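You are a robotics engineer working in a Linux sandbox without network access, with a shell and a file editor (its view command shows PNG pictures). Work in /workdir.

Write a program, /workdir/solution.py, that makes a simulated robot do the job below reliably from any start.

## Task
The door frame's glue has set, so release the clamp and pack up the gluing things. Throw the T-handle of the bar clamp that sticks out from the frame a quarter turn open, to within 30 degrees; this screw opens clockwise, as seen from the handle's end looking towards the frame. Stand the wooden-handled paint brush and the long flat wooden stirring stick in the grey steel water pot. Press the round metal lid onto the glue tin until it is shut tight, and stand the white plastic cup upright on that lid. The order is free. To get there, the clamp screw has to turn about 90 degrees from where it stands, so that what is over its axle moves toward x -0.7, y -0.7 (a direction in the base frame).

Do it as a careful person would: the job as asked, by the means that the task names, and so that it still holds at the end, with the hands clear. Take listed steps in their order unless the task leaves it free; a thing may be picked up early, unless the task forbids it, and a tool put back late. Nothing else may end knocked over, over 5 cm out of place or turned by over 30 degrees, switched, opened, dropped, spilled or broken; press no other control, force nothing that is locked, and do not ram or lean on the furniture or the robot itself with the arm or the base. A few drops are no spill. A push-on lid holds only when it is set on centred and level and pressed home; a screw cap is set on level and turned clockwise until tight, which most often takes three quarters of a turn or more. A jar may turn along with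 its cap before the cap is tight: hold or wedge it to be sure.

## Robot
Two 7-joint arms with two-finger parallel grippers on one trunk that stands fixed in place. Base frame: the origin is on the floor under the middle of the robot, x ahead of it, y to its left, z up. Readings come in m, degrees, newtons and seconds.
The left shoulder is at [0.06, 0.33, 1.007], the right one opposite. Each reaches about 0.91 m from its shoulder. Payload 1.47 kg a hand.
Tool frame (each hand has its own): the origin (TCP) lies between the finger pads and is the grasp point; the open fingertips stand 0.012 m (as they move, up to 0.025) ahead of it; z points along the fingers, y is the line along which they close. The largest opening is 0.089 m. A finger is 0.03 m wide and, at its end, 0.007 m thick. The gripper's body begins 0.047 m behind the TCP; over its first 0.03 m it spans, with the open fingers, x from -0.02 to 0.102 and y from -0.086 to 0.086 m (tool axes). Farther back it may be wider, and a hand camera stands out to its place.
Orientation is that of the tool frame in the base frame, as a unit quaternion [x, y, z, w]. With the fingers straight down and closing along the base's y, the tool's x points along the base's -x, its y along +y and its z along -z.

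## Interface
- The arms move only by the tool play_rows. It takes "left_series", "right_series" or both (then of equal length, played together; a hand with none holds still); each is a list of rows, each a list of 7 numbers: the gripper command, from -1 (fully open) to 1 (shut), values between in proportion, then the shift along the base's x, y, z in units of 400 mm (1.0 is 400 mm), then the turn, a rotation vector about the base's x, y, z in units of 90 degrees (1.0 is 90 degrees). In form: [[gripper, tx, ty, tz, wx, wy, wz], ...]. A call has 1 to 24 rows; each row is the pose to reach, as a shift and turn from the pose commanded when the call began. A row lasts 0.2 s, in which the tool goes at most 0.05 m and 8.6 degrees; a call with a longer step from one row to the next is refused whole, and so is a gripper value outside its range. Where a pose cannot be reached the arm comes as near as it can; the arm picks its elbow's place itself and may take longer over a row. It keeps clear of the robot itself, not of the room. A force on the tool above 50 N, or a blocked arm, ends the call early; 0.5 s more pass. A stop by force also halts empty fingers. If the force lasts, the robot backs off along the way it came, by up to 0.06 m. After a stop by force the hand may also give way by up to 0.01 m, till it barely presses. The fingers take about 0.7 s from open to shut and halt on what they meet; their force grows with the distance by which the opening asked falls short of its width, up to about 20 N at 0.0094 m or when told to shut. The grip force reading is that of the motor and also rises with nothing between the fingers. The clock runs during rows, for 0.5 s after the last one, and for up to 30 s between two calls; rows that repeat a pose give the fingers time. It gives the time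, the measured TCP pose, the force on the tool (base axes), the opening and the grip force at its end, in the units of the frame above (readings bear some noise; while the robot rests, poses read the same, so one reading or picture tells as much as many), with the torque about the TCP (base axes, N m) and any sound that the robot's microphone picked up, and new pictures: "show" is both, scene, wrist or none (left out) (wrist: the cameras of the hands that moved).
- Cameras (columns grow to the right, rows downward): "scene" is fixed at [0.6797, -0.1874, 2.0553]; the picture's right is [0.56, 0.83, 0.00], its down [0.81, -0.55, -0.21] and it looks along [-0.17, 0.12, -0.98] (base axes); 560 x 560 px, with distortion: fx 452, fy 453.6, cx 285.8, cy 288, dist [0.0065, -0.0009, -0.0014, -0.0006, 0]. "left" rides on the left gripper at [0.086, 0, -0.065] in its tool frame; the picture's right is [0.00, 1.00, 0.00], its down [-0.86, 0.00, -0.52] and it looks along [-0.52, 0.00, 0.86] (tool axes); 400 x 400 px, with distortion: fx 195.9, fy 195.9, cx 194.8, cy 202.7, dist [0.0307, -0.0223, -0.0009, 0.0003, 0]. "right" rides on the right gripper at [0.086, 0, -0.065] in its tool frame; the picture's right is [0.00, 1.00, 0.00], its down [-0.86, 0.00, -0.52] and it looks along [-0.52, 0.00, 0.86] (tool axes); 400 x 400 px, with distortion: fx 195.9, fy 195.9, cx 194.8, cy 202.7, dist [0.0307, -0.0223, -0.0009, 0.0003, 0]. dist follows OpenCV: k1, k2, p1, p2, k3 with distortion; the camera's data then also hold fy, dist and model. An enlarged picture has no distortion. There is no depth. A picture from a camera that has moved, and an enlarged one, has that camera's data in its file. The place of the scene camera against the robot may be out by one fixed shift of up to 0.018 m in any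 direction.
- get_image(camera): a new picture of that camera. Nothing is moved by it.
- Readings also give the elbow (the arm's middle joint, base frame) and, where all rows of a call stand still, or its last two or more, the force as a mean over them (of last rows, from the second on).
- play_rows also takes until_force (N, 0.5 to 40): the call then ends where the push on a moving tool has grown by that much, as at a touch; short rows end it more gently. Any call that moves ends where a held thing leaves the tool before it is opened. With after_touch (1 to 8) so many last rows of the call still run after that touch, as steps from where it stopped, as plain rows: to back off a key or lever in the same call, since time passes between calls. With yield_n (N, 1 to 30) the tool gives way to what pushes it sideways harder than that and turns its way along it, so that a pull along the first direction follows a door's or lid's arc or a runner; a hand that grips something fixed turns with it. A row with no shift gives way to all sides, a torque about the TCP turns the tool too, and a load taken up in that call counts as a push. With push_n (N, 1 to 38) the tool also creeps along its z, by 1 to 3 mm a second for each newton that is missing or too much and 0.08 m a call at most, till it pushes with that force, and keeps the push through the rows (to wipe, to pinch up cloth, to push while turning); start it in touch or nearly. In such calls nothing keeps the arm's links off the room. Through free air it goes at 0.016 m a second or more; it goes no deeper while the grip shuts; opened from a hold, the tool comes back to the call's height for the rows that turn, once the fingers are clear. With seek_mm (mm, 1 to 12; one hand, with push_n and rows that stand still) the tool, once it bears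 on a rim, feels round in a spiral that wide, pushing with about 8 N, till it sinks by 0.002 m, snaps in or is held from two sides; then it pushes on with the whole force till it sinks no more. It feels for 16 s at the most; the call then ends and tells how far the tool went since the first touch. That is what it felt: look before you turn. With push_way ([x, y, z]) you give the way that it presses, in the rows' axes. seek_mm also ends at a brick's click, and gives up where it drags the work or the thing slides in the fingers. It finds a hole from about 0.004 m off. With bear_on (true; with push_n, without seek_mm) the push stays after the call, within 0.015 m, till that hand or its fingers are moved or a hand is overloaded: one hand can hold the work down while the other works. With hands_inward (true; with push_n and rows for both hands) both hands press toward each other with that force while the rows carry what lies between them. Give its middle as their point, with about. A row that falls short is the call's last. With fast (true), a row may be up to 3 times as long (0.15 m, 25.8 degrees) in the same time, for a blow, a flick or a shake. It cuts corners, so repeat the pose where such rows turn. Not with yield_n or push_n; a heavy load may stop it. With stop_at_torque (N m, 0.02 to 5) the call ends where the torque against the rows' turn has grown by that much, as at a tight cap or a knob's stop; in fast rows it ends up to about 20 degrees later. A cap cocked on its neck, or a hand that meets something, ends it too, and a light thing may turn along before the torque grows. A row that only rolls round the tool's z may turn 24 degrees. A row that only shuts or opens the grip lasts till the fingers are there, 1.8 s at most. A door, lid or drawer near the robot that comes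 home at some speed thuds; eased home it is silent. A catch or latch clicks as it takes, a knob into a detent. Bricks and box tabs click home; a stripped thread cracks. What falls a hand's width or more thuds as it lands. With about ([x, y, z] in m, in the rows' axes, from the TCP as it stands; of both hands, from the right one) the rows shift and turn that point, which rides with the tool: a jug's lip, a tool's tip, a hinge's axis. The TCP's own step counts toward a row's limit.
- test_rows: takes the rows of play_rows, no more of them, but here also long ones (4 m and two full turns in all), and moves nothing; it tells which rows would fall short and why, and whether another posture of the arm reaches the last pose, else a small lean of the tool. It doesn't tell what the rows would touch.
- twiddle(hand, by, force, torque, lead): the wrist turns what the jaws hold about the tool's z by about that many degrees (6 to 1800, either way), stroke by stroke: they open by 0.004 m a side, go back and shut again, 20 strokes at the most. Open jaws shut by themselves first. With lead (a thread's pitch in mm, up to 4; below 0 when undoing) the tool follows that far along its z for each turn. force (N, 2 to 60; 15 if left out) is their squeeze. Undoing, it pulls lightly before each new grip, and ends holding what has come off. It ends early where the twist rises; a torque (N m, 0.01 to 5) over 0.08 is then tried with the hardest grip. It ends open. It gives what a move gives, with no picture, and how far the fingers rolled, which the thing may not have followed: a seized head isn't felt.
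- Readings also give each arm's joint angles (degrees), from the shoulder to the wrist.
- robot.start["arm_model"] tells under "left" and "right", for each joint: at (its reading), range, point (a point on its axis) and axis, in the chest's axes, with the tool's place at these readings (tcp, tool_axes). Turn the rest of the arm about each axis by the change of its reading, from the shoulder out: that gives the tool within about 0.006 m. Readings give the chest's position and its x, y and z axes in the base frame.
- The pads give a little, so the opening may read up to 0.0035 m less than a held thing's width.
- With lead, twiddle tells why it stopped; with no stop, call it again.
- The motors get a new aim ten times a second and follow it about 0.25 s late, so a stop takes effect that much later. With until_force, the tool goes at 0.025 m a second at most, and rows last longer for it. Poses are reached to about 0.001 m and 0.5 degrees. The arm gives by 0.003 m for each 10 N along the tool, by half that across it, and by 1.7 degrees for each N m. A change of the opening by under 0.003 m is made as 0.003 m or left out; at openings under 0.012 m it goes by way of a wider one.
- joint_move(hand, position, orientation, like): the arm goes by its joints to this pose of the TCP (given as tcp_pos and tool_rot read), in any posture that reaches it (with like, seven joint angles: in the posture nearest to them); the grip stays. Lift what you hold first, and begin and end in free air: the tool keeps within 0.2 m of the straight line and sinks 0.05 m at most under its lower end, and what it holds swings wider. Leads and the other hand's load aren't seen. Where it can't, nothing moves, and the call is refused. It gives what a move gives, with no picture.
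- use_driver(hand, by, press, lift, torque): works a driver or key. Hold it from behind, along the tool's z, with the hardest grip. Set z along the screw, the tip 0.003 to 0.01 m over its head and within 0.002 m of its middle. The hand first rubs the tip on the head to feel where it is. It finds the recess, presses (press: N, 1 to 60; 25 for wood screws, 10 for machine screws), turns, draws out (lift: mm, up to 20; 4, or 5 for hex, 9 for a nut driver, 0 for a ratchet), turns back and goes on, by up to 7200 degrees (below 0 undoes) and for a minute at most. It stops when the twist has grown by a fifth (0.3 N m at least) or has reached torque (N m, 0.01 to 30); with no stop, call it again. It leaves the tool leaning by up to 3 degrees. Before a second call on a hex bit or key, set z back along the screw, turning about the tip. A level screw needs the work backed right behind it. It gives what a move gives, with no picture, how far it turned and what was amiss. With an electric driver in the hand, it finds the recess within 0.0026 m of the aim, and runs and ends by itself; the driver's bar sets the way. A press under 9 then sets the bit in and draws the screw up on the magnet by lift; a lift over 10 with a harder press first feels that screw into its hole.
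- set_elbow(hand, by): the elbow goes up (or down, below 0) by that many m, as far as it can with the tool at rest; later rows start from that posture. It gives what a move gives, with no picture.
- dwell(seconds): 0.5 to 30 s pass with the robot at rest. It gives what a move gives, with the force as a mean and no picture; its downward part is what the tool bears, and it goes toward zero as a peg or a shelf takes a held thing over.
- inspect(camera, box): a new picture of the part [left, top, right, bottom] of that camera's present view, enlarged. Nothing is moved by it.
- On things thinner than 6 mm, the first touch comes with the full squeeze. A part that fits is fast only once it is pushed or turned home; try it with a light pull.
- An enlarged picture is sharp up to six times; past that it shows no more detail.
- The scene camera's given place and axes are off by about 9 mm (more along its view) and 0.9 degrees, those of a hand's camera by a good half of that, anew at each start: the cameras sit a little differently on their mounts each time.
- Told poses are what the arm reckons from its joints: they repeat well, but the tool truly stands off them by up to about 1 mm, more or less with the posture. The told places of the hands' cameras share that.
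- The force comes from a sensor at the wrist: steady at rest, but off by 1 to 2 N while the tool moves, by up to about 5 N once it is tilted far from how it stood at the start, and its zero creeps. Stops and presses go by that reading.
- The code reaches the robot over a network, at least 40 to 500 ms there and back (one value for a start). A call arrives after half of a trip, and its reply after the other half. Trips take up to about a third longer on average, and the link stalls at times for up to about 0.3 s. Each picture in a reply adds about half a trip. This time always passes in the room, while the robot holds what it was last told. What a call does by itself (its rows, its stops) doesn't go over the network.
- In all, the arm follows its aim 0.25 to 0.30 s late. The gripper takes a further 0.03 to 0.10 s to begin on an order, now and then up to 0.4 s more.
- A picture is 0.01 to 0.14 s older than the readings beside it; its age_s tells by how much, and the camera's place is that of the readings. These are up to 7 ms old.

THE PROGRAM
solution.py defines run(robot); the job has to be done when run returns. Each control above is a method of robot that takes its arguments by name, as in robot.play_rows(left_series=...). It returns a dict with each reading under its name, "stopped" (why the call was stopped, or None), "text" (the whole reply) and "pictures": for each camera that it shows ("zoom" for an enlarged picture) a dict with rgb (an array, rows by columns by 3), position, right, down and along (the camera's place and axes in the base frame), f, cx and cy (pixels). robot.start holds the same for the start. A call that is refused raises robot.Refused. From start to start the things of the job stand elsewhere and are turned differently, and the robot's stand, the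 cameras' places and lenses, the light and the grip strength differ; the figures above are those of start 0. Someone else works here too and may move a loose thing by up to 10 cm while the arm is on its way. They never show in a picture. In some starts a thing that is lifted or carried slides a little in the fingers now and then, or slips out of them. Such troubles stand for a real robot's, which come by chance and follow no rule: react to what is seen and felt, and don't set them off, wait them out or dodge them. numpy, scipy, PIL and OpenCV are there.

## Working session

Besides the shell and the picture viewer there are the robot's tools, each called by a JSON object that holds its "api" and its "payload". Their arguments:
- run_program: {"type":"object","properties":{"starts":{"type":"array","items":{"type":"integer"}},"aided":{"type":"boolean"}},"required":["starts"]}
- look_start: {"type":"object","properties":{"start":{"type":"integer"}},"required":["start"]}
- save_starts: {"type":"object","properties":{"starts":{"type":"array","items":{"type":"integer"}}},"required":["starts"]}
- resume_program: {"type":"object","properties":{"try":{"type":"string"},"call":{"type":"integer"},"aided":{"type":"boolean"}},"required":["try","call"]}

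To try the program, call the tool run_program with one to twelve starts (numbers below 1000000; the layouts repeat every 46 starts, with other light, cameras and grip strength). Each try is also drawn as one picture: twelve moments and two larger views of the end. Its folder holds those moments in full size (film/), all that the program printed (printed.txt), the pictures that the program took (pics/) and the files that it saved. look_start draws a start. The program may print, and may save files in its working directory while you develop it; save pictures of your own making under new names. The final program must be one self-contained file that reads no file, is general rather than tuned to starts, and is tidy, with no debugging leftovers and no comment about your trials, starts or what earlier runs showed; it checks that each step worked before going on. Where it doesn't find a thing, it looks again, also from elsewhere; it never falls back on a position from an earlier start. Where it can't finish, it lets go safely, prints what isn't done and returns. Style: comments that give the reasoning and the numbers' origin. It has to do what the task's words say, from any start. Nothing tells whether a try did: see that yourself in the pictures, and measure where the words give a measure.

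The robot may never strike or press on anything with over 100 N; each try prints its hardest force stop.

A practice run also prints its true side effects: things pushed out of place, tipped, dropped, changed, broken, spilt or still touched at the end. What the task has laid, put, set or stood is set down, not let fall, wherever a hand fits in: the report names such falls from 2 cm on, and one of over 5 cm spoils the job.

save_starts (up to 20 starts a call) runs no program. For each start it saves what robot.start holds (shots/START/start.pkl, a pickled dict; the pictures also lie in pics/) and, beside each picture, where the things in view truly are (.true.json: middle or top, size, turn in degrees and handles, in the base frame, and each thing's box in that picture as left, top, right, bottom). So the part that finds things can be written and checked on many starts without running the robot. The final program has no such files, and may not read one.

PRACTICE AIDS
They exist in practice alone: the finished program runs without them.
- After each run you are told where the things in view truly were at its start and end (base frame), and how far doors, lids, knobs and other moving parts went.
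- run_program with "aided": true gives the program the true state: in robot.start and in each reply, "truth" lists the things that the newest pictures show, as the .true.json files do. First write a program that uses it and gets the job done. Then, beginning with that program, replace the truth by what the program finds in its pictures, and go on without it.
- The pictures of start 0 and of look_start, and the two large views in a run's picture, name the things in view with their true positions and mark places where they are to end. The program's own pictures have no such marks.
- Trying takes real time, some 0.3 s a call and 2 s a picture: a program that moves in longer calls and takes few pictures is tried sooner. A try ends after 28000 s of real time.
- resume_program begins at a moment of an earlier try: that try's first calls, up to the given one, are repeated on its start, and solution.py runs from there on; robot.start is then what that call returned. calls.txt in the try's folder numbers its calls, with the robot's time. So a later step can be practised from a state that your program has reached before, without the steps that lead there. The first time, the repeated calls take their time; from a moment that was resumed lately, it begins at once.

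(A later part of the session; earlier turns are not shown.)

{"api": "run_program", "payload": {"starts": [506,508,510,517,520,526,531,532,538,542], "aided": true}}

```text
start 506: the program ran to its end; ended at 546 s after 410 calls; force stops 0; side effects: none; picture: runs/049_start506/film.png
truly, at the start (base frame, m): clamp screw middle [0.495, 0.322, 0.824], turned to -0.0 degrees (shut -5400.0, open 1980.0); paint brush middle [0.546, -0.461, 0.808], turned -53.0 degrees; brush water pot middle [0.38, -0.27, 0.847], turned -37.0 degrees; glue tin middle [0.551, -0.158, 0.869], turned 52.0 degrees; stirring stick middle [0.785, -0.437, 0.804], turned 176.0 degrees; glue cup middle [0.773, -0.154, 0.838], turned 52.0 degrees; tin lid middle [0.665, -0.085, 0.847], turned 45.0 degrees; tape measure middle [0.354, -0.396, 0.833], turned 85.0 degrees
truly, at the end (base frame, m): clamp screw middle [0.496, 0.321, 0.824], turned to 89.8 degrees (shut -5400.0, open 1980.0); paint brush middle [0.381, -0.291, 0.908], turned 92.0 degrees; brush water pot middle [0.38, -0.27, 0.847], turned -37.0 degrees; glue tin middle [0.551, -0.158, 0.869], turned 52.0 degrees; stirring stick middle [0.386, -0.291, 0.948], turned 100.0 degrees; glue cup middle [0.552, -0.158, 0.98], turned 52.0 degrees; tin lid middle [0.551, -0.158, 0.938], turned 47.0 degrees
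truly, parts that move: clamp screw turns from -5400 (shut) to 1980 (open) degrees: -0 at the start, -0 to 89.8 on the way, 89.8 at the end; clamp jaw slides from -60 (shut) to 22 (open) mm: -0 at the start, -0 to 1 on the way, 1 at the end
brush: test drop
brush: test drop
stick: test drop
stick: test drop

start 508: the program ran to its end; ended at 586 s after 417 calls; force stops 0; side effects: none; picture: runs/049_start508/film.png
truly, at the start (base frame, m): clamp screw middle [0.627, -0.172, 0.824], turned to -0.0 degrees (shut -5400.0, open 1980.0); paint brush middle [0.171, -0.775, 0.808], turned -26.0 degrees; brush water pot middle [0.12, -0.543, 0.847], turned -24.0 degrees; glue tin middle [0.284, -0.523, 0.869], turned -36.0 degrees; stirring stick middle [0.37, -0.8, 0.804], turned 90.0 degrees; glue cup middle [0.499, -0.873, 0.838], turned 10.0 degrees; tin lid middle [0.46, -0.58, 0.847], turned 0.0 degrees; clamp jaw middle [0.626, -0.433, 0.784], slid to -0.0 (shut -0.06, open 0.022)
truly, at the end (base frame, m): clamp screw middle [0.627, -0.173, 0.824], turned to 89.6 degrees (shut -5400.0, open 1980.0); paint brush middle [0.118, -0.522, 0.908], turned -83.0 degrees; brush water pot middle [0.121, -0.542, 0.847], turned -24.0 degrees; glue tin middle [0.284, -0.523, 0.869], turned -36.0 degrees; stirring stick middle [0.154, -0.523, 0.944], turned 53.0 degrees; glue cup middle [0.283, -0.524, 0.98], turned 10.0 degrees; tin lid middle [0.284, -0.523, 0.938], turned -29.0 degrees; tape measure middle [0.017, -0.577, 0.833], turned 47.0 degrees; cotton rag middle [-0.198, -0.638, 0.801], its own corners [[-0.297, -0.773, 0.801], [-0.063, -0.729, 0.801], [-0.103, -0.511, 0.801], [-0.336, -0.555, 0.801]], 100% lying open; red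 pencil middle [-0.033, -0.787, 0.803], turned 70.0 degrees
truly, parts that move: clamp screw turns from -5400 (shut) to 1980 (open) degrees: -0 at the start, -0 to 89.6 on the way, 89.6 at the end; clamp jaw slides from -60 (shut) to 22 (open) mm: -0 at the start, -0 to 1 on the way, 1 at the end
brush: test drop
brush: test drop
stick: test drop
stick: test drop

start 510: the program ran to its end; ended at 578 s after 404 calls; force stops 0; side effects: glue brush was dropped, not set down; picture: runs/049_start510/film.png
truly, at the start (base frame, m): clamp screw middle [0.495, 0.322, 0.824], turned to -0.0 degrees (shut -5400.0, open 1980.0); paint brush middle [0.6, -0.434, 0.808], turned 151.0 degrees; brush water pot middle [0.395, -0.264, 0.847], turned -46.0 degrees; glue tin middle [0.597, -0.221, 0.869], turned 58.0 degrees; stirring stick middle [0.849, -0.404, 0.804], turned 96.0 degrees; glue cup middle [0.802, -0.193, 0.838], turned 131.0 degrees; tin lid middle [0.665, -0.085, 0.847], turned 45.0 degrees; tape measure middle [0.354, -0.396, 0.833], turned 85.0 degrees
truly, at the end (base frame, m): clamp screw middle [0.496, 0.321, 0.824], turned to 89.6 degrees (shut -5400.0, open 1980.0); paint brush middle [0.404, -0.282, 0.909], turned 116.0 degrees; brush water pot middle [0.396, -0.264, 0.847], turned -46.0 degrees; glue tin middle [0.598, -0.221, 0.869], turned 59.0 degrees; stirring stick middle [0.436, -0.26, 0.941], turned 166.0 degrees; glue cup middle [0.598, -0.22, 0.98], turned 132.0 degrees; tin lid middle [0.598, -0.221, 0.938], turned 43.0 degrees
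truly, parts that move: clamp screw turns from -5400 (shut) to 1980 (open) degrees: -0 at the start, -0 to 89.6 on the way, 89.6 at the end; clamp jaw slides from -60 (shut) to 22 (open) mm: -0 at the start, -0 to 1 on the way, 1 at the end
brush: test drop
brush: test drop
stick: test drop
stick: test drop

start 517: the program ran to its end; ended at 757 s after 613 calls; force stops 0; side effects: none; picture: runs/049_start517/film.png
truly, at the start (base frame, m): clamp screw middle [0.495, 0.251, 0.824], turned to -0.0 degrees (shut -5400.0, open 1980.0); paint brush middle [0.634, -0.493, 0.808], turned 96.0 degrees; brush water pot middle [0.423, -0.395, 0.847], turned 71.0 degrees; glue tin middle [0.529, -0.323, 0.869], turned -142.0 degrees; stirring stick middle [0.791, -0.422, 0.804], turned -32.0 degrees; glue cup middle [0.884, -0.348, 0.838], turned 57.0 degrees; tin lid middle [0.665, -0.156, 0.847], turned 45.0 degrees; tape measure middle [0.354, -0.467, 0.833], turned 85.0 degrees; clamp jaw middle [0.678, 0.066, 0.784], slid to -0.0 (shut -0.06, open 0.022)
truly, at the end (base frame, m): clamp screw middle [0.496, 0.25, 0.824], turned to 89.6 degrees (shut -5400.0, open 1980.0); paint brush middle [0.435, -0.414, 0.908], turned 122.0 degrees; brush water pot middle [0.424, -0.396, 0.847], turned 71.0 degrees; glue tin middle [0.529, -0.323, 0.869], turned -142.0 degrees; stirring stick middle [0.401, -0.429, 0.943], turned -104.0 degrees; glue cup middle [0.53, -0.322, 0.98], turned 56.0 degrees; tin lid middle [0.529, -0.323, 0.938], turned 44.0 degrees
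truly, parts that move: clamp screw turns from -5400 (shut) to 1980 (open) degrees: -0 at the start, -0 to 89.6 on the way, 89.6 at the end; clamp jaw slides from -60 (shut) to 22 (open) mm: -0 at the start, -0 to 1 on the way, 1 at the end
brush: test drop
brush: test drop
brush: right arm: stopped in row 6 (right hand): the held thing left the tool; the commanded pose is now the m
stick: right arm: stopped in row 5 (right hand): the held thing left the tool; the commanded pose is now the m
stick: test drop
stick: test drop
stick: the hand met nothing where it should have touched
stick: the hand met nothing where it should have touched
stick: the hand met nothing where it should have touched
stick: the hand met nothing where it should have touched
stick: the hand met nothing where it should have touched

start 520: the program ran to its end; ended at 579 s after 482 calls; force stops 0; side effects: glue brush was dropped, not set down; picture: runs/049_start520/film.png
truly, at the start (base frame, m): clamp screw middle [0.53, 0.357, 0.824], turned to -0.0 degrees (shut -5400.0, open 1980.0); paint brush middle [0.636, -0.334, 0.808], turned 57.0 degrees; brush water pot middle [0.484, -0.323, 0.847], turned 41.0 degrees; glue tin middle [0.573, -0.177, 0.869], turned 45.0 degrees; stirring stick middle [0.809, -0.306, 0.804], turned -147.0 degrees; glue cup middle [0.812, -0.148, 0.838], turned -140.0 degrees; tin lid middle [0.7, -0.05, 0.847], turned 45.0 degrees; tape measure middle [0.389, -0.361, 0.833], turned 85.0 degrees
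truly, at the end (base frame, m): clamp screw middle [0.531, 0.356, 0.824], turned to 89.6 degrees (shut -5400.0, open 1980.0); paint brush middle [0.485, -0.306, 0.908], turned -83.0 degrees; brush water pot middle [0.488, -0.327, 0.847], turned 39.0 degrees; glue tin middle [0.573, -0.177, 0.869], turned 45.0 degrees; stirring stick middle [0.451, -0.315, 0.944], turned 140.0 degrees; glue cup middle [0.573, -0.176, 0.98], turned -140.0 degrees; tin lid middle [0.573, -0.177, 0.938], turned 46.0 degrees
truly, parts that move: clamp screw turns from -5400 (shut) to 1980 (open) degrees: -0 at the start, -0 to 89.6 on the way, 89.6 at the end; clamp jaw slides from -60 (shut) to 22 (open) mm: -0 at the start, -0 to 1 on the way, 1 at the end
brush: test drop
brush: test drop
stick: test drop
stick: test drop
stick: right arm: stopped in row 6 (right hand): the held thing left the tool; the commanded pose is now the m

start 526: the program ran to its end; ended at 638 s after 407 calls; force stops 0; side effects: none; picture: runs/049_start526/film.png
truly, at the start (base frame, m): clamp screw middle [0.495, 0.322, 0.824], turned to -0.0 degrees (shut -5400.0, open 1980.0); paint brush middle [0.625, -0.414, 0.808], turned 172.0 degrees; brush water pot middle [0.407, -0.303, 0.847], turned -6.0 degrees; glue tin middle [0.544, -0.189, 0.869], turned -137.0 degrees; stirring stick middle [0.757, -0.304, 0.804], turned 135.0 degrees; glue cup middle [0.848, -0.28, 0.838], turned -2.0 degrees; tin lid middle [0.665, -0.085, 0.847], turned 45.0 degrees; tape measure middle [0.354, -0.396, 0.833], turned 85.0 degrees
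truly, at the end (base frame, m): clamp screw middle [0.496, 0.321, 0.824], turned to 90.1 degrees (shut -5400.0, open 1980.0); paint brush middle [0.409, -0.325, 0.908], turned 97.0 degrees; brush water pot middle [0.406, -0.304, 0.847], turned -6.0 degrees; glue tin middle [0.544, -0.189, 0.869], turned -136.0 degrees; stirring stick middle [0.398, -0.324, 0.948], turned -96.0 degrees; glue cup middle [0.544, -0.189, 0.98], turned -2.0 degrees; tin lid middle [0.544, -0.189, 0.938], turned 50.0 degrees
truly, parts that move: clamp screw turns from -5400 (shut) to 1980 (open) degrees: -0 at the start, -0 to 90.1 on the way, 90.1 at the end; clamp jaw slides from -60 (shut) to 22 (open) mm: -0 at the start, -0 to 1 on the way, 1 at the end
brush: test drop
brush: test drop
stick: test drop
stick: right arm: stopped in row 5 (right hand): the held thing left the tool; the commanded pose is now the m
stick: test drop

start 531: the program ran to its end; ended at 440 s after 358 calls; force stops 0; side effects: none; picture: runs/049_start531/film.png
truly, at the start (base frame, m): clamp screw middle [0.577, -0.172, 0.824], turned to -0.0 degrees (shut -5400.0, open 1980.0); paint brush middle [0.059, -0.739, 0.808], turned 57.0 degrees; brush water pot middle [0.067, -0.54, 0.847], turned -13.0 degrees; glue tin middle [0.257, -0.633, 0.869], turned 8.0 degrees; stirring stick middle [0.263, -0.915, 0.804], turned 65.0 degrees; glue cup middle [0.412, -0.854, 0.838], turned 1.0 degrees; tin lid middle [0.41, -0.58, 0.847], turned 0.0 degrees
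truly, at the end (base frame, m): clamp screw middle [0.577, -0.173, 0.824], turned to 89.5 degrees (shut -5400.0, open 1980.0); paint brush middle [0.046, -0.545, 0.908], turned 12.0 degrees; brush water pot middle [0.067, -0.54, 0.847], turned -14.0 degrees; glue tin middle [0.257, -0.633, 0.869], turned 8.0 degrees; stirring stick middle [0.735, -0.802, 0.804], turned 111.0 degrees; glue cup middle [0.258, -0.633, 0.98], turned 1.0 degrees; tin lid middle [0.257, -0.633, 0.938], turned -20.0 degrees; packing block middle [0.247, -1.214, 0.82], turned 27.0 degrees; wooden mallet middle [-0.15, -1.03, 0.83], turned 75.0 degrees
truly, parts that move: clamp screw turns from -5400 (shut) to 1980 (open) degrees: -0 at the start, -0 to 89.5 on the way, 89.5 at the end; clamp jaw slides from -60 (shut) to 22 (open) mm: -0 at the start, -0 to 1 on the way, 1 at the end
brush: test drop
brush: test drop
stick: test drop
Not done: stand the stick in the pot.

start 532: the program ran to its end; ended at 456 s after 393 calls; force stops 0; side effects: none; picture: runs/049_start532/film.png
truly, at the start (base frame, m): clamp screw middle [0.495, 0.322, 0.824], turned to -0.0 degrees (shut -5400.0, open 1980.0); paint brush middle [0.539, -0.533, 0.808], turned -34.0 degrees; brush water pot middle [0.397, -0.285, 0.847], turned -60.0 degrees; glue tin middle [0.545, -0.158, 0.869], turned -125.0 degrees; stirring stick middle [0.827, -0.455, 0.804], turned -177.0 degrees; glue cup middle [0.769, -0.241, 0.838], turned -106.0 degrees; tin lid middle [0.665, -0.085, 0.847], turned 45.0 degrees; tape measure middle [0.354, -0.396, 0.833], turned 85.0 degrees
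truly, at the end (base frame, m): clamp screw middle [0.496, 0.321, 0.824], turned to 90.5 degrees (shut -5400.0, open 1980.0); paint brush middle [0.386, -0.267, 0.908], turned -60.0 degrees; brush water pot middle [0.397, -0.285, 0.847], turned -60.0 degrees; glue tin middle [0.545, -0.158, 0.869], turned -125.0 degrees; stirring stick middle [0.421, -0.253, 0.943], turned 72.0 degrees; glue cup middle [0.544, -0.158, 0.98], turned -107.0 degrees; tin lid middle [0.545, -0.158, 0.938], turned 49.0 degrees
truly, parts that move: clamp screw turns from -5400 (shut) to 1980 (open) degrees: -0 at the start, -0 to 90.5 on the way, 90.5 at the end; clamp jaw slides from -60 (shut) to 22 (open) mm: -0 at the start, -0 to 1 on the way, 1 at the end
brush: test drop
brush: test drop
stick: test drop
stick: test drop

start 538: the program ran to its end; ended at 542 s after 455 calls; force stops 0; side effects: none; picture: runs/049_start538/film.png
truly, at the start (base frame, m): clamp screw middle [0.495, 0.322, 0.824], turned to -0.0 degrees (shut -5400.0, open 1980.0); paint brush middle [0.503, -0.173, 0.808], turned -2.0 degrees; brush water pot middle [0.514, -0.418, 0.847], turned -96.0 degrees; glue tin middle [0.65, -0.284, 0.869], turned -121.0 degrees; stirring stick middle [0.813, -0.444, 0.804], turned -69.0 degrees; glue cup middle [0.812, -0.193, 0.838], turned 78.0 degrees; tin lid middle [0.665, -0.085, 0.847], turned 45.0 degrees; tape measure middle [0.354, -0.396, 0.833], turned 85.0 degrees
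truly, at the end (base frame, m): clamp screw middle [0.496, 0.321, 0.824], turned to 88.7 degrees (shut -5400.0, open 1980.0); paint brush middle [0.521, -0.438, 0.908], turned 110.0 degrees; brush water pot middle [0.514, -0.418, 0.847], turned -96.0 degrees; glue tin middle [0.65, -0.284, 0.869], turned -121.0 degrees; stirring stick middle [0.556, -0.418, 0.941], turned 163.0 degrees; glue cup middle [0.65, -0.285, 0.98], turned 77.0 degrees; tin lid middle [0.65, -0.284, 0.938], turned 45.0 degrees
truly, parts that move: clamp screw turns from -5400 (shut) to 1980 (open) degrees: -0 at the start, -0 to 88.7 on the way, 88.7 at the end; clamp jaw slides from -60 (shut) to 22 (open) mm: -0 at the start, -0 to 1 on the way, 1 at the end
brush: test drop
brush: test drop
stick: test drop
stick: test drop

start 542: the program ran to its end; ended at 516 s after 431 calls; force stops 0; side effects: none; picture: runs/049_start542/film.png
truly, at the start (base frame, m): clamp screw middle [0.495, 0.322, 0.824], turned to -0.0 degrees (shut -5400.0, open 1980.0); paint brush middle [0.626, -0.296, 0.808], turned 25.0 degrees; brush water pot middle [0.513, -0.505, 0.847], turned -29.0 degrees; glue tin middle [0.486, -0.166, 0.869], turned -32.0 degrees; stirring stick middle [0.831, -0.366, 0.804], turned 92.0 degrees; glue cup middle [0.774, -0.154, 0.838], turned 63.0 degrees; tin lid middle [0.665, -0.085, 0.847], turned 45.0 degrees; tape measure middle [0.354, -0.396, 0.833], turned 85.0 degrees
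truly, at the end (base frame, m): clamp screw middle [0.496, 0.321, 0.824], turned to 88.8 degrees (shut -5400.0, open 1980.0); paint brush middle [0.503, -0.524, 0.909], turned 61.0 degrees; brush water pot middle [0.513, -0.506, 0.847], turned -30.0 degrees; glue tin middle [0.486, -0.166, 0.869], turned -32.0 degrees; stirring stick middle [0.538, -0.536, 0.944], turned -73.0 degrees; glue cup middle [0.485, -0.167, 0.98], turned 64.0 degrees; tin lid middle [0.486, -0.166, 0.938], turned 47.0 degrees
truly, parts that move: clamp screw turns from -5400 (shut) to 1980 (open) degrees: -0 at the start, -0 to 88.8 on the way, 88.8 at the end; clamp jaw slides from -60 (shut) to 22 (open) mm: -0 at the start, -0 to 1 on the way, 1 at the end
brush: test drop
brush: test drop
stick: test drop
stick: test drop
```

```bash
cd /workdir; ls; wc -l src/*.py solution.py solution_v10.py
```

```text
dev
pics
runs
shots
solution.py
solution_v10.py
solution_v7.py
solution_v8.py
solution_v9.py
src
src_v1
src_v10
src_v2
src_v3
src_v4
src_v5
src_v6
src_v7
src_v8
src_v9
start0
viz
   149 src/a_head.py
   240 src/b_plan.py
   140 src/c_arm.py
   308 src/d1_see.py
   270 src/d2_eyes.py
   974 src/e_job.py
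  2199 solution.py
  2050 solution_v10.py
  6330 total
```

```bash
cd /workdir; ls runs | tail -30; for s in 517; do echo == $s; cat runs/049_start$s/log.txt | cut -c1-220 | head -120; done
```

```text
047_start1075
047_start1076
047_start1077
047_start1078
047_start1079
047_start1080
047_start1081
047_start1082
048_start460
048_start461
048_start462
048_start464
048_start471
048_start472
048_start474
048_start478
048_start480
048_start485
048_start486
048_start492
049_start506
049_start508
049_start510
049_start517
049_start520
049_start526
049_start531
049_start532
049_start538
049_start542
== 517
    #8 scene frame err -3.6 -4.2 0.0 az 0.1 s 0.90
    #9 scene handle err 3.5 -1.0 -0.0 az -0.1 s 0.82
    #10 scene cup err 5.5 -8.2 0.0 az 0.0 s 0.79
    #11 scene lid err 3.4 -6.3 0.0 az 0.0 s 0.95
    #12 scene tin err 2.3 -7.6 0.0 az 0.0 s 0.99
    #13 scene pot err 1.5 -8.1 0.0 az 0.0 s 1.00
    #14 scene brush err -9.5 -2.8 0.0 az 0.1 s 0.86
    #15 scene stick err 9.3 -4.7 0.0 az -0.2 s 0.91
survey [] []
    begin side  right None 0.43 off 1
    #20 right lid not seen
    #21 right tin err -0.8 2.6 0.0 az 0.0 s 0.61
    #21 right cup not seen
    #22 right pot err -3.9 0.7 0.0 az 0.0 s 1.00
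    begin side  right None 0.6 off 6
    #25 right lid err 4.0 7.6 0.0 az 0.0 s 0.71
    #25 right tin err 0.3 2.8 0.0 az 0.0 s 0.99
    #25 right cup not seen
    #26 right pot err -5.1 -0.4 0.0 az 0.0 s 0.92
    begin side  right None 0.87 off 1
    #28 right lid not seen
    #28 right tin not seen
    #29 right cup err -3.3 3.0 0.0 az 0.0 s 0.75
    #29 right pot not seen
    begin side  right None 0.56 off 3
    #32 right lid err 1.5 4.7 0.0 az 0.0 s 0.87
    #33 right tin err -3.1 -0.3 0.0 az 0.0 s 1.00
    #34 right cup err 9.4 -1.6 0.0 az 0.0 s 0.88
    #35 right pot err -6.2 -2.5 0.0 az 0.0 s 1.00
    begin side  right None 0.24 off 2
    #38 right lid err -3.7 0.5 0.0 az 0.0 s 0.91
    #39 right tin err -6.6 -3.0 0.0 az 0.0 s 0.69
    #40 right cup err 3.7 -6.5 0.0 az 0.0 s 0.75
    #43 right pot not seen
    #44 right frame err -0.5 2.1 0.0 az 0.1 s 0.71
    #48 scene handle err -1.5 -0.3 -0.0 az -0.1 s 0.82
    #50 scene cup err -1.5 0.4 0.0 az 0.0 s 0.80
    #51 scene lid err -1.4 0.6 0.0 az 0.0 s 0.95
    #52 scene tin err -1.2 0.6 0.0 az 0.0 s 0.98
    #53 scene pot err -1.5 0.6 0.0 az 0.0 s 1.00
    #54 scene brush err 0.7 1.2 0.0 az 0.1 s 0.86
    #55 scene stick err -1.0 -0.3 0.0 az -0.1 s 0.91
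survey [] []
survey hidden [(array([ 1.025, -0.677]), array([0.056, 0.038]), 0.865), (array([ 0.981, -0.825]), array([0.02 , 0.014]), 0.865)]
    begin side  right (10, 15, -90) 1.63 off 2
    bar 2.0 right true -0.0
    bar 86.0 right true 89.6
    #75 scene cup err -1.5 0.4 0.0 az 0.0 s 0.79
    #76 scene lid err -1.4 0.6 0.0 az 0.0 s 0.95
    #77 scene tin err -1.2 0.6 0.0 az 0.0 s 0.98
    #78 scene pot err -1.5 0.6 0.0 az 0.0 s 1.00
    #79 scene brush err 0.7 1.2 0.0 az 0.0 s 0.87
    #80 scene stick err -1.1 -0.3 0.0 az -0.2 s 0.92
survey ['handle'] []
stroke lid
    begin side  right (0, 20, 0) 0.45 off 1
    #85 right lid err -0.7 0.7 0.0 az 0.0 s 0.92
    #87 right lid err -0.8 0.8 0.0 az 0.0 s 0.91
    #93 right lid err -0.4 0.1 0.0 az 0.0 s 0.90
    begin side  right 0.022261970775980477 0.54 off 1
stroke lid
    begin side  right (0, 140, 0) 0.32 off 1
    #118 right lid err -1.9 1.0 0.0 az 0.0 s 0.86
    #120 right lid err -1.2 1.3 0.0 az 0.0 s 0.79
  #124(123) MOVED tin lid [ 0.499 -0.295  0.942] -> [ 0.529 -0.323  0.94 ] rel [-0.012 -0.001  0.029] -> [-0.005  0.     0.029] tilt 0 yaw 44.0 w 0.02
    #126 right lid err -3.0 1.5 2.0 az 0.0 s 0.74
    begin side  right (140,) 0.04 off 9
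    #129 right lid err -2.8 1.3 2.0 az 0.0 s 0.73
    #131 right lid err -2.8 1.8 2.0 az 0.0 s 0.78
  #139 play_rows ['heard: snap']
    #145 scene cup err -1.5 0.4 0.0 az 0.0 s 0.79
    #146 scene lid err -1.1 0.7 0.0 az 0.0 s 0.89
    #147 scene pot err -1.5 0.6 0.0 az 0.0 s 1.00
    #148 scene brush err 0.7 1.2 0.0 az 0.1 s 0.87
    #149 scene stick err -1.0 -0.3 0.0 az -0.1 s 0.91
survey ['handle', 'lid'] []
    begin side  right (0, 35, 0) 1.22 off 1
    #154 right cup err -0.5 1.6 0.0 az 0.0 s 0.63
    #156 right cup err -1.0 0.1 0.0 az 0.0 s 0.65
    #168 right cup err -1.5 0.0 0.0 az 0.0 s 0.59
    #173 scene cup err -1.5 -0.3 0.0 az 0.0 s 0.73
    #175 scene pot err -1.5 0.6 0.0 az 0.0 s 1.00
    #176 scene brush err 0.7 1.2 0.0 az 0.1 s 0.86
    #177 scene stick err -1.0 -0.2 0.0 az -0.1 s 0.92
survey ['cup', 'handle', 'lid'] []
    begin side  right (1, -0.06, 0.028, 30) 2.29 off 0
    #182 right brush err 0.9 1.0 0.0 az -0.2 s 0.93
    #184 right brush err 1.0 0.6 0.0 az -0.1 s 0.87
    held brush same prior [ 0.6118 -0.5132  0.9182] new [ 0.6118 -0.5132  0.9182] true [0.612, -0.514, 0.918] w 0.0283
  #196(195) MOVED paint brush [ 0.61 -0.57  0.94] -> [ 0.604 -0.571  0.808] rel [ 0.044 -0.     0.05 ] -> [-0.03   0.021  0.185] tilt 0 yaw 84.0 w 0.0531
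DROP brush hand [ 0.59 -0.61  0.99] -> [0.604, -0.571, 0.808] 0 84.0
brush: test drop
  #202 play_rows ['right hand out of reach, approached as far as the arm can: row 1 (row 1: the arm is stretched; short by 0.019 m and 0.0 degrees)']
    #206 scene cup err -1.5 -0.3 0.0 az 0.0 s 0.73
    #208 scene pot err -1.5 0.6 0.0 az 0.0 s 1.00
    stands brush True(na) False
    #209 scene brush err 1.0 2.1 0.0 az 0.1 s 0.87
    #210 scene stick err -0.9 -0.2 0.0 az -0.1 s 0.92
survey ['cup', 'handle', 'lid'] []
    begin side  right (1, -0.06, 0.028, 0) 3.26 off 0
    #214 right brush err 1.7 1.9 0.0 az -0.1 s 0.88
    #216 right brush err 2.1 1.2 0.0 az -0.0 s 0.85
    held brush same prior [ 0.6031 -0.5687  0.9182] new [ 0.6031 -0.5687  0.9182] true [0.603, -0.57, 0.918] w 0.0297
  #226(225) MOVED paint brush [ 0.603 -0.57   0.918] -> [ 0.512 -0.615  0.808] rel [0.059 0.    0.017] -> [0.067 0.091 0.231] tilt 0 yaw 90.0 w 0.0531
DROP brush hand [ 0.51 -0.6   1.06] -> [0.512, -0.615, 0.808] 0 90.0
brush: test drop
  #232 play_rows ['right hand out of reach, approached as far as the arm can: row 4 (row 4: the arm is stretched; short by 0.018 m and 0.0 degrees)']
    #236 scene cup err -1.5 -0.3 0.0 az 0.0 s 0.73
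    #238 scene pot err -1.5 0.6 0.0 az 0.0 s 1.00
    stands brush True(na) False
    #239 scene brush err 0.5 1.6 0.0 az -0.2 s 0.83
    #240 scene stick err -1.0 -0.2 0.0 az -0.1 s 0.92
survey ['cup', 'handle', 'lid'] []
RELAY brush
    begin side  right (1, 0.033, 0.051, 30) 3.9 off 0
    #245 right brush err -0.7 1.0 0.0 az -0.4 s 0.86
    #247 right brush err 0.4 1.3 0.0 az -0.1 s 0.87
  #253 play_rows ['stopped in row 6 (right hand): the held thing left the tool; the commanded pose is now the measured one']
brush: right arm: stopped in row 6 (right hand): the held thing left the tool; the commanded pose is now the measured one
    #261 scene cup err -1.5 -0.2 0.0 az 0.0 s 0.73
```

```bash
cd /workdir; sed -n 120,400p runs/049_start517/log.txt | cut -c1-200 | grep -v "scene \(cup\|pot\)" | head -150
```

```text
    stands brush True(na) False
    #264 scene brush err 0.9 1.9 0.0 az -0.3 s 0.83
    #265 scene stick err -1.0 -0.2 0.0 az -0.1 s 0.92
survey ['cup', 'handle', 'lid'] []
RELAY brush
    begin side  right (1, 0.033, 0.051, 30) 3.97 off 1
    #269 right brush err 0.2 1.2 0.0 az -0.5 s 0.89
    #271 right brush err 0.1 1.3 0.0 az -0.3 s 0.85
    begin side  right None 1.28 off 0
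    stands brush True(na) False
    #297 scene brush err -2.2 0.3 0.0 az 0.3 s 0.89
    #298 scene stick err -1.1 -0.2 0.0 az -0.1 s 0.91
survey ['cup', 'handle', 'lid'] []
    begin side  right (1, -0.06, 0.028, 30) 1.65 off 2
    #303 right brush err -0.4 -0.6 0.0 az 0.4 s 0.89
    #305 right brush err -0.7 -0.5 0.0 az 0.3 s 0.84
    held brush same prior [ 0.6605 -0.634   0.9183] new [ 0.6605 -0.634   0.9183] true [0.661, -0.634, 0.918] w 0.0288
  #317(316) MOVED paint brush [ 0.606 -0.376  1.112] -> [ 0.455 -0.282  1.099] rel [ 0.044 -0.     0.051] -> [ 0.041 -0.002  0.05 ] tilt 71 yaw 43.0 w 0.0281
  #320(319) MOVED paint brush [ 0.455 -0.28   1.099] -> [ 0.373 -0.307  1.118] rel [ 0.041 -0.002  0.05 ] -> [ 0.038 -0.001  0.05 ] tilt 94 yaw 33.0 w 0.0271
    begin side  right 120 1.16 off 13
    held brush changed prior [ 0.3923 -0.3426  1.0606] new [ 0.3902 -0.3434  1.0646] true [0.392, -0.345, 1.067] w 0.0271
  #330(329) MOVED paint brush [ 0.424 -0.396  0.947] -> [ 0.424 -0.395  0.914] rel [ 0.038 -0.001  0.049] -> [ 0.035 -0.001  0.047] tilt 90 yaw 74.0 w 0.0269
    held brush changed prior [ 0.4216 -0.3938  0.9088] new [ 0.4246 -0.3976  0.9115] true [0.424, -0.395, 0.914] w 0.0269
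  #335(334) MOVED paint brush [ 0.43  -0.406  0.915] -> [ 0.434 -0.413  0.908] rel [ 0.035 -0.001  0.047] -> [ 0.036 -0.001  0.058] tilt 69 yaw 123.0 w 0.0453
    stands brush True
    #347 scene stick err -1.0 -0.2 0.0 az -0.1 s 0.92
survey ['brush', 'cup', 'handle', 'lid'] []
    begin side  right (1, -0.07, 0.02, 0) 2.79 off 0
    #352 right stick err 0.7 -0.9 0.0 az -0.0 s 0.90
    #354 right stick err 0.4 -0.6 0.0 az 0.1 s 0.96
  #360 play_rows ['stopped in row 5 (right hand): the held thing left the tool; the commanded pose is now the measured one']
stick: right arm: stopped in row 5 (right hand): the held thing left the tool; the commanded pose is now the measured one
    stands brush True
    stands stick True(na) False
    #372 scene stick err -1.4 0.2 0.0 az -0.5 s 0.92
survey ['brush', 'cup', 'handle', 'lid'] []
    begin side  right (1, -0.07, 0.02, 0) 2.78 off 0
    #376 right stick err 1.9 -0.4 0.0 az -0.3 s 0.93
    #378 right stick err 0.2 -0.3 0.0 az -0.3 s 0.96
    held stick same prior [ 0.7693 -0.4013  0.9136] new [ 0.7693 -0.4013  0.9136] true [0.768, -0.401, 0.913] w 0.0205
  #390 play_rows ['heard: thud']
  #390(389) MOVED stirring stick [ 0.71  -0.288  1.044] -> [ 0.64  -0.244  0.804] rel [ 0.069 -0.001  0.021] -> [ 0.101 -0.085  0.245] tilt 0 yaw -16.0 w 0.0531
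DROP stick hand [ 0.54 -0.22  1.06] -> [0.64, -0.244, 0.804] 0 -16.0
stick: test drop
    stands brush True
    stands stick True(na) False
    #405 scene stick err -0.1 0.8 0.0 az 0.1 s 0.92
survey ['brush', 'cup', 'handle', 'lid'] []
    begin side  right (-1, -0.07, 0.02, 0) 3.79 off 2
    #411 right stick err -0.4 0.1 0.0 az 0.1 s 0.98
    #413 right stick err -0.3 0.9 0.0 az -0.0 s 0.98
    held stick same prior [ 0.6397 -0.2435  0.9141] new [ 0.6397 -0.2435  0.9141] true [0.641, -0.243, 0.914] w 0.0191
  #423 play_rows ['heard: thud']
  #423(422) MOVED stirring stick [ 0.64  -0.244  0.914] -> [ 0.55  -0.167  0.804] rel [ 0.07  -0.     0.021] -> [0.193 0.087 0.148] tilt 180 yaw -68.0 w 0.0529
DROP stick hand [ 0.62 -0.17  1.05] -> [0.55, -0.167, 0.804] 180 -68.0
stick: test drop
    stands brush True
    stands stick True(na) False
    #438 scene stick err -0.0 -1.5 0.0 az -0.1 s 0.85
survey ['brush', 'cup', 'handle', 'lid'] []
    begin side  right (1, -0.105, 0.02, 30) 2.26 off 1
    #444 right stick err 0.9 -0.9 0.0 az -0.2 s 0.79
    #446 right stick err 0.3 -1.1 0.0 az -0.2 s 0.73
stick: the hand met nothing where it should have touched
    stands brush True
    #461 scene stick err 0.0 -1.5 0.0 az -0.2 s 0.85
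survey ['brush', 'cup', 'handle', 'lid'] []
    begin side  right (1, -0.105, 0.02, 30) 2.26 off 1
    #467 right stick err 0.7 -1.1 0.0 az -0.2 s 0.80
    #469 right stick err -0.4 -1.4 0.0 az -0.3 s 0.73
stick: the hand met nothing where it should have touched
    stands brush True
    #484 scene stick err -0.0 -1.5 0.0 az -0.2 s 0.85
survey ['brush', 'cup', 'handle', 'lid'] []
    begin side  right (1, -0.105, 0.02, 0) 3.66 off 7
    #490 right stick not seen
    #492 scene stick err -0.1 -1.6 0.0 az -0.1 s 0.91
    #494 right stick not seen
    #498 scene stick err 0.0 -2.0 0.0 az 0.1 s 0.73
stick: the hand met nothing where it should have touched
    stands brush True
    #513 scene stick err -0.0 -1.5 0.0 az -0.2 s 0.85
survey ['brush', 'cup', 'handle', 'lid'] []
    begin side  right (1, -0.105, 0.02, 30) 2.26 off 2
    #519 right stick err 1.2 -1.0 0.0 az -0.1 s 0.78
    #521 right stick err -0.0 -1.3 0.0 az -0.3 s 0.71
stick: the hand met nothing where it should have touched
    stands brush True
    #536 scene stick err -0.1 -1.5 0.0 az -0.1 s 0.85
survey ['brush', 'cup', 'handle', 'lid'] []
    begin side  right (1, -0.105, 0.02, 0) 3.66 off 8
    #542 right stick not seen
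    #544 scene stick err -0.1 -1.6 0.0 az -0.1 s 0.91
    #546 right stick not seen
    #550 scene stick err -0.4 -1.8 0.0 az 0.1 s 0.70
stick: the hand met nothing where it should have touched
    stands brush True
    #565 scene stick err -0.1 -1.5 0.0 az -0.1 s 0.85
survey ['brush', 'cup', 'handle', 'lid'] []
    begin side  right (-1, -0.035, 0.02, 0) 4.92 off 5
    #571 right stick err 3.0 -1.2 0.0 az -0.2 s 0.89
    #573 right stick err 1.2 -1.3 0.0 az -0.1 s 0.94
    held stick same prior [ 0.5492 -0.1689  0.9139] new [ 0.5492 -0.1689  0.9139] true [0.549, -0.168, 0.914] w 0.0196
    begin side  right 105 1.02 off 11
    held stick same prior [ 0.4026 -0.3299  1.1014] new [ 0.4026 -0.3299  1.1014] true [0.403, -0.329, 1.1] w 0.0196
    held stick same prior [ 0.4128 -0.3797  0.9559] new [ 0.4128 -0.3797  0.9559] true [0.413, -0.379, 0.955] w 0.0196
  #603(602) MOVED stirring stick [ 0.417 -0.394  0.956] -> [ 0.401 -0.429  0.943] rel [0.036 0.    0.021] -> [ 0.046 -0.024  0.052] tilt 107 yaw -104.0 w 0.0453
    stands brush True
    stands stick True
survey ['brush', 'cup', 'handle', 'lid', 'stick'] []
```

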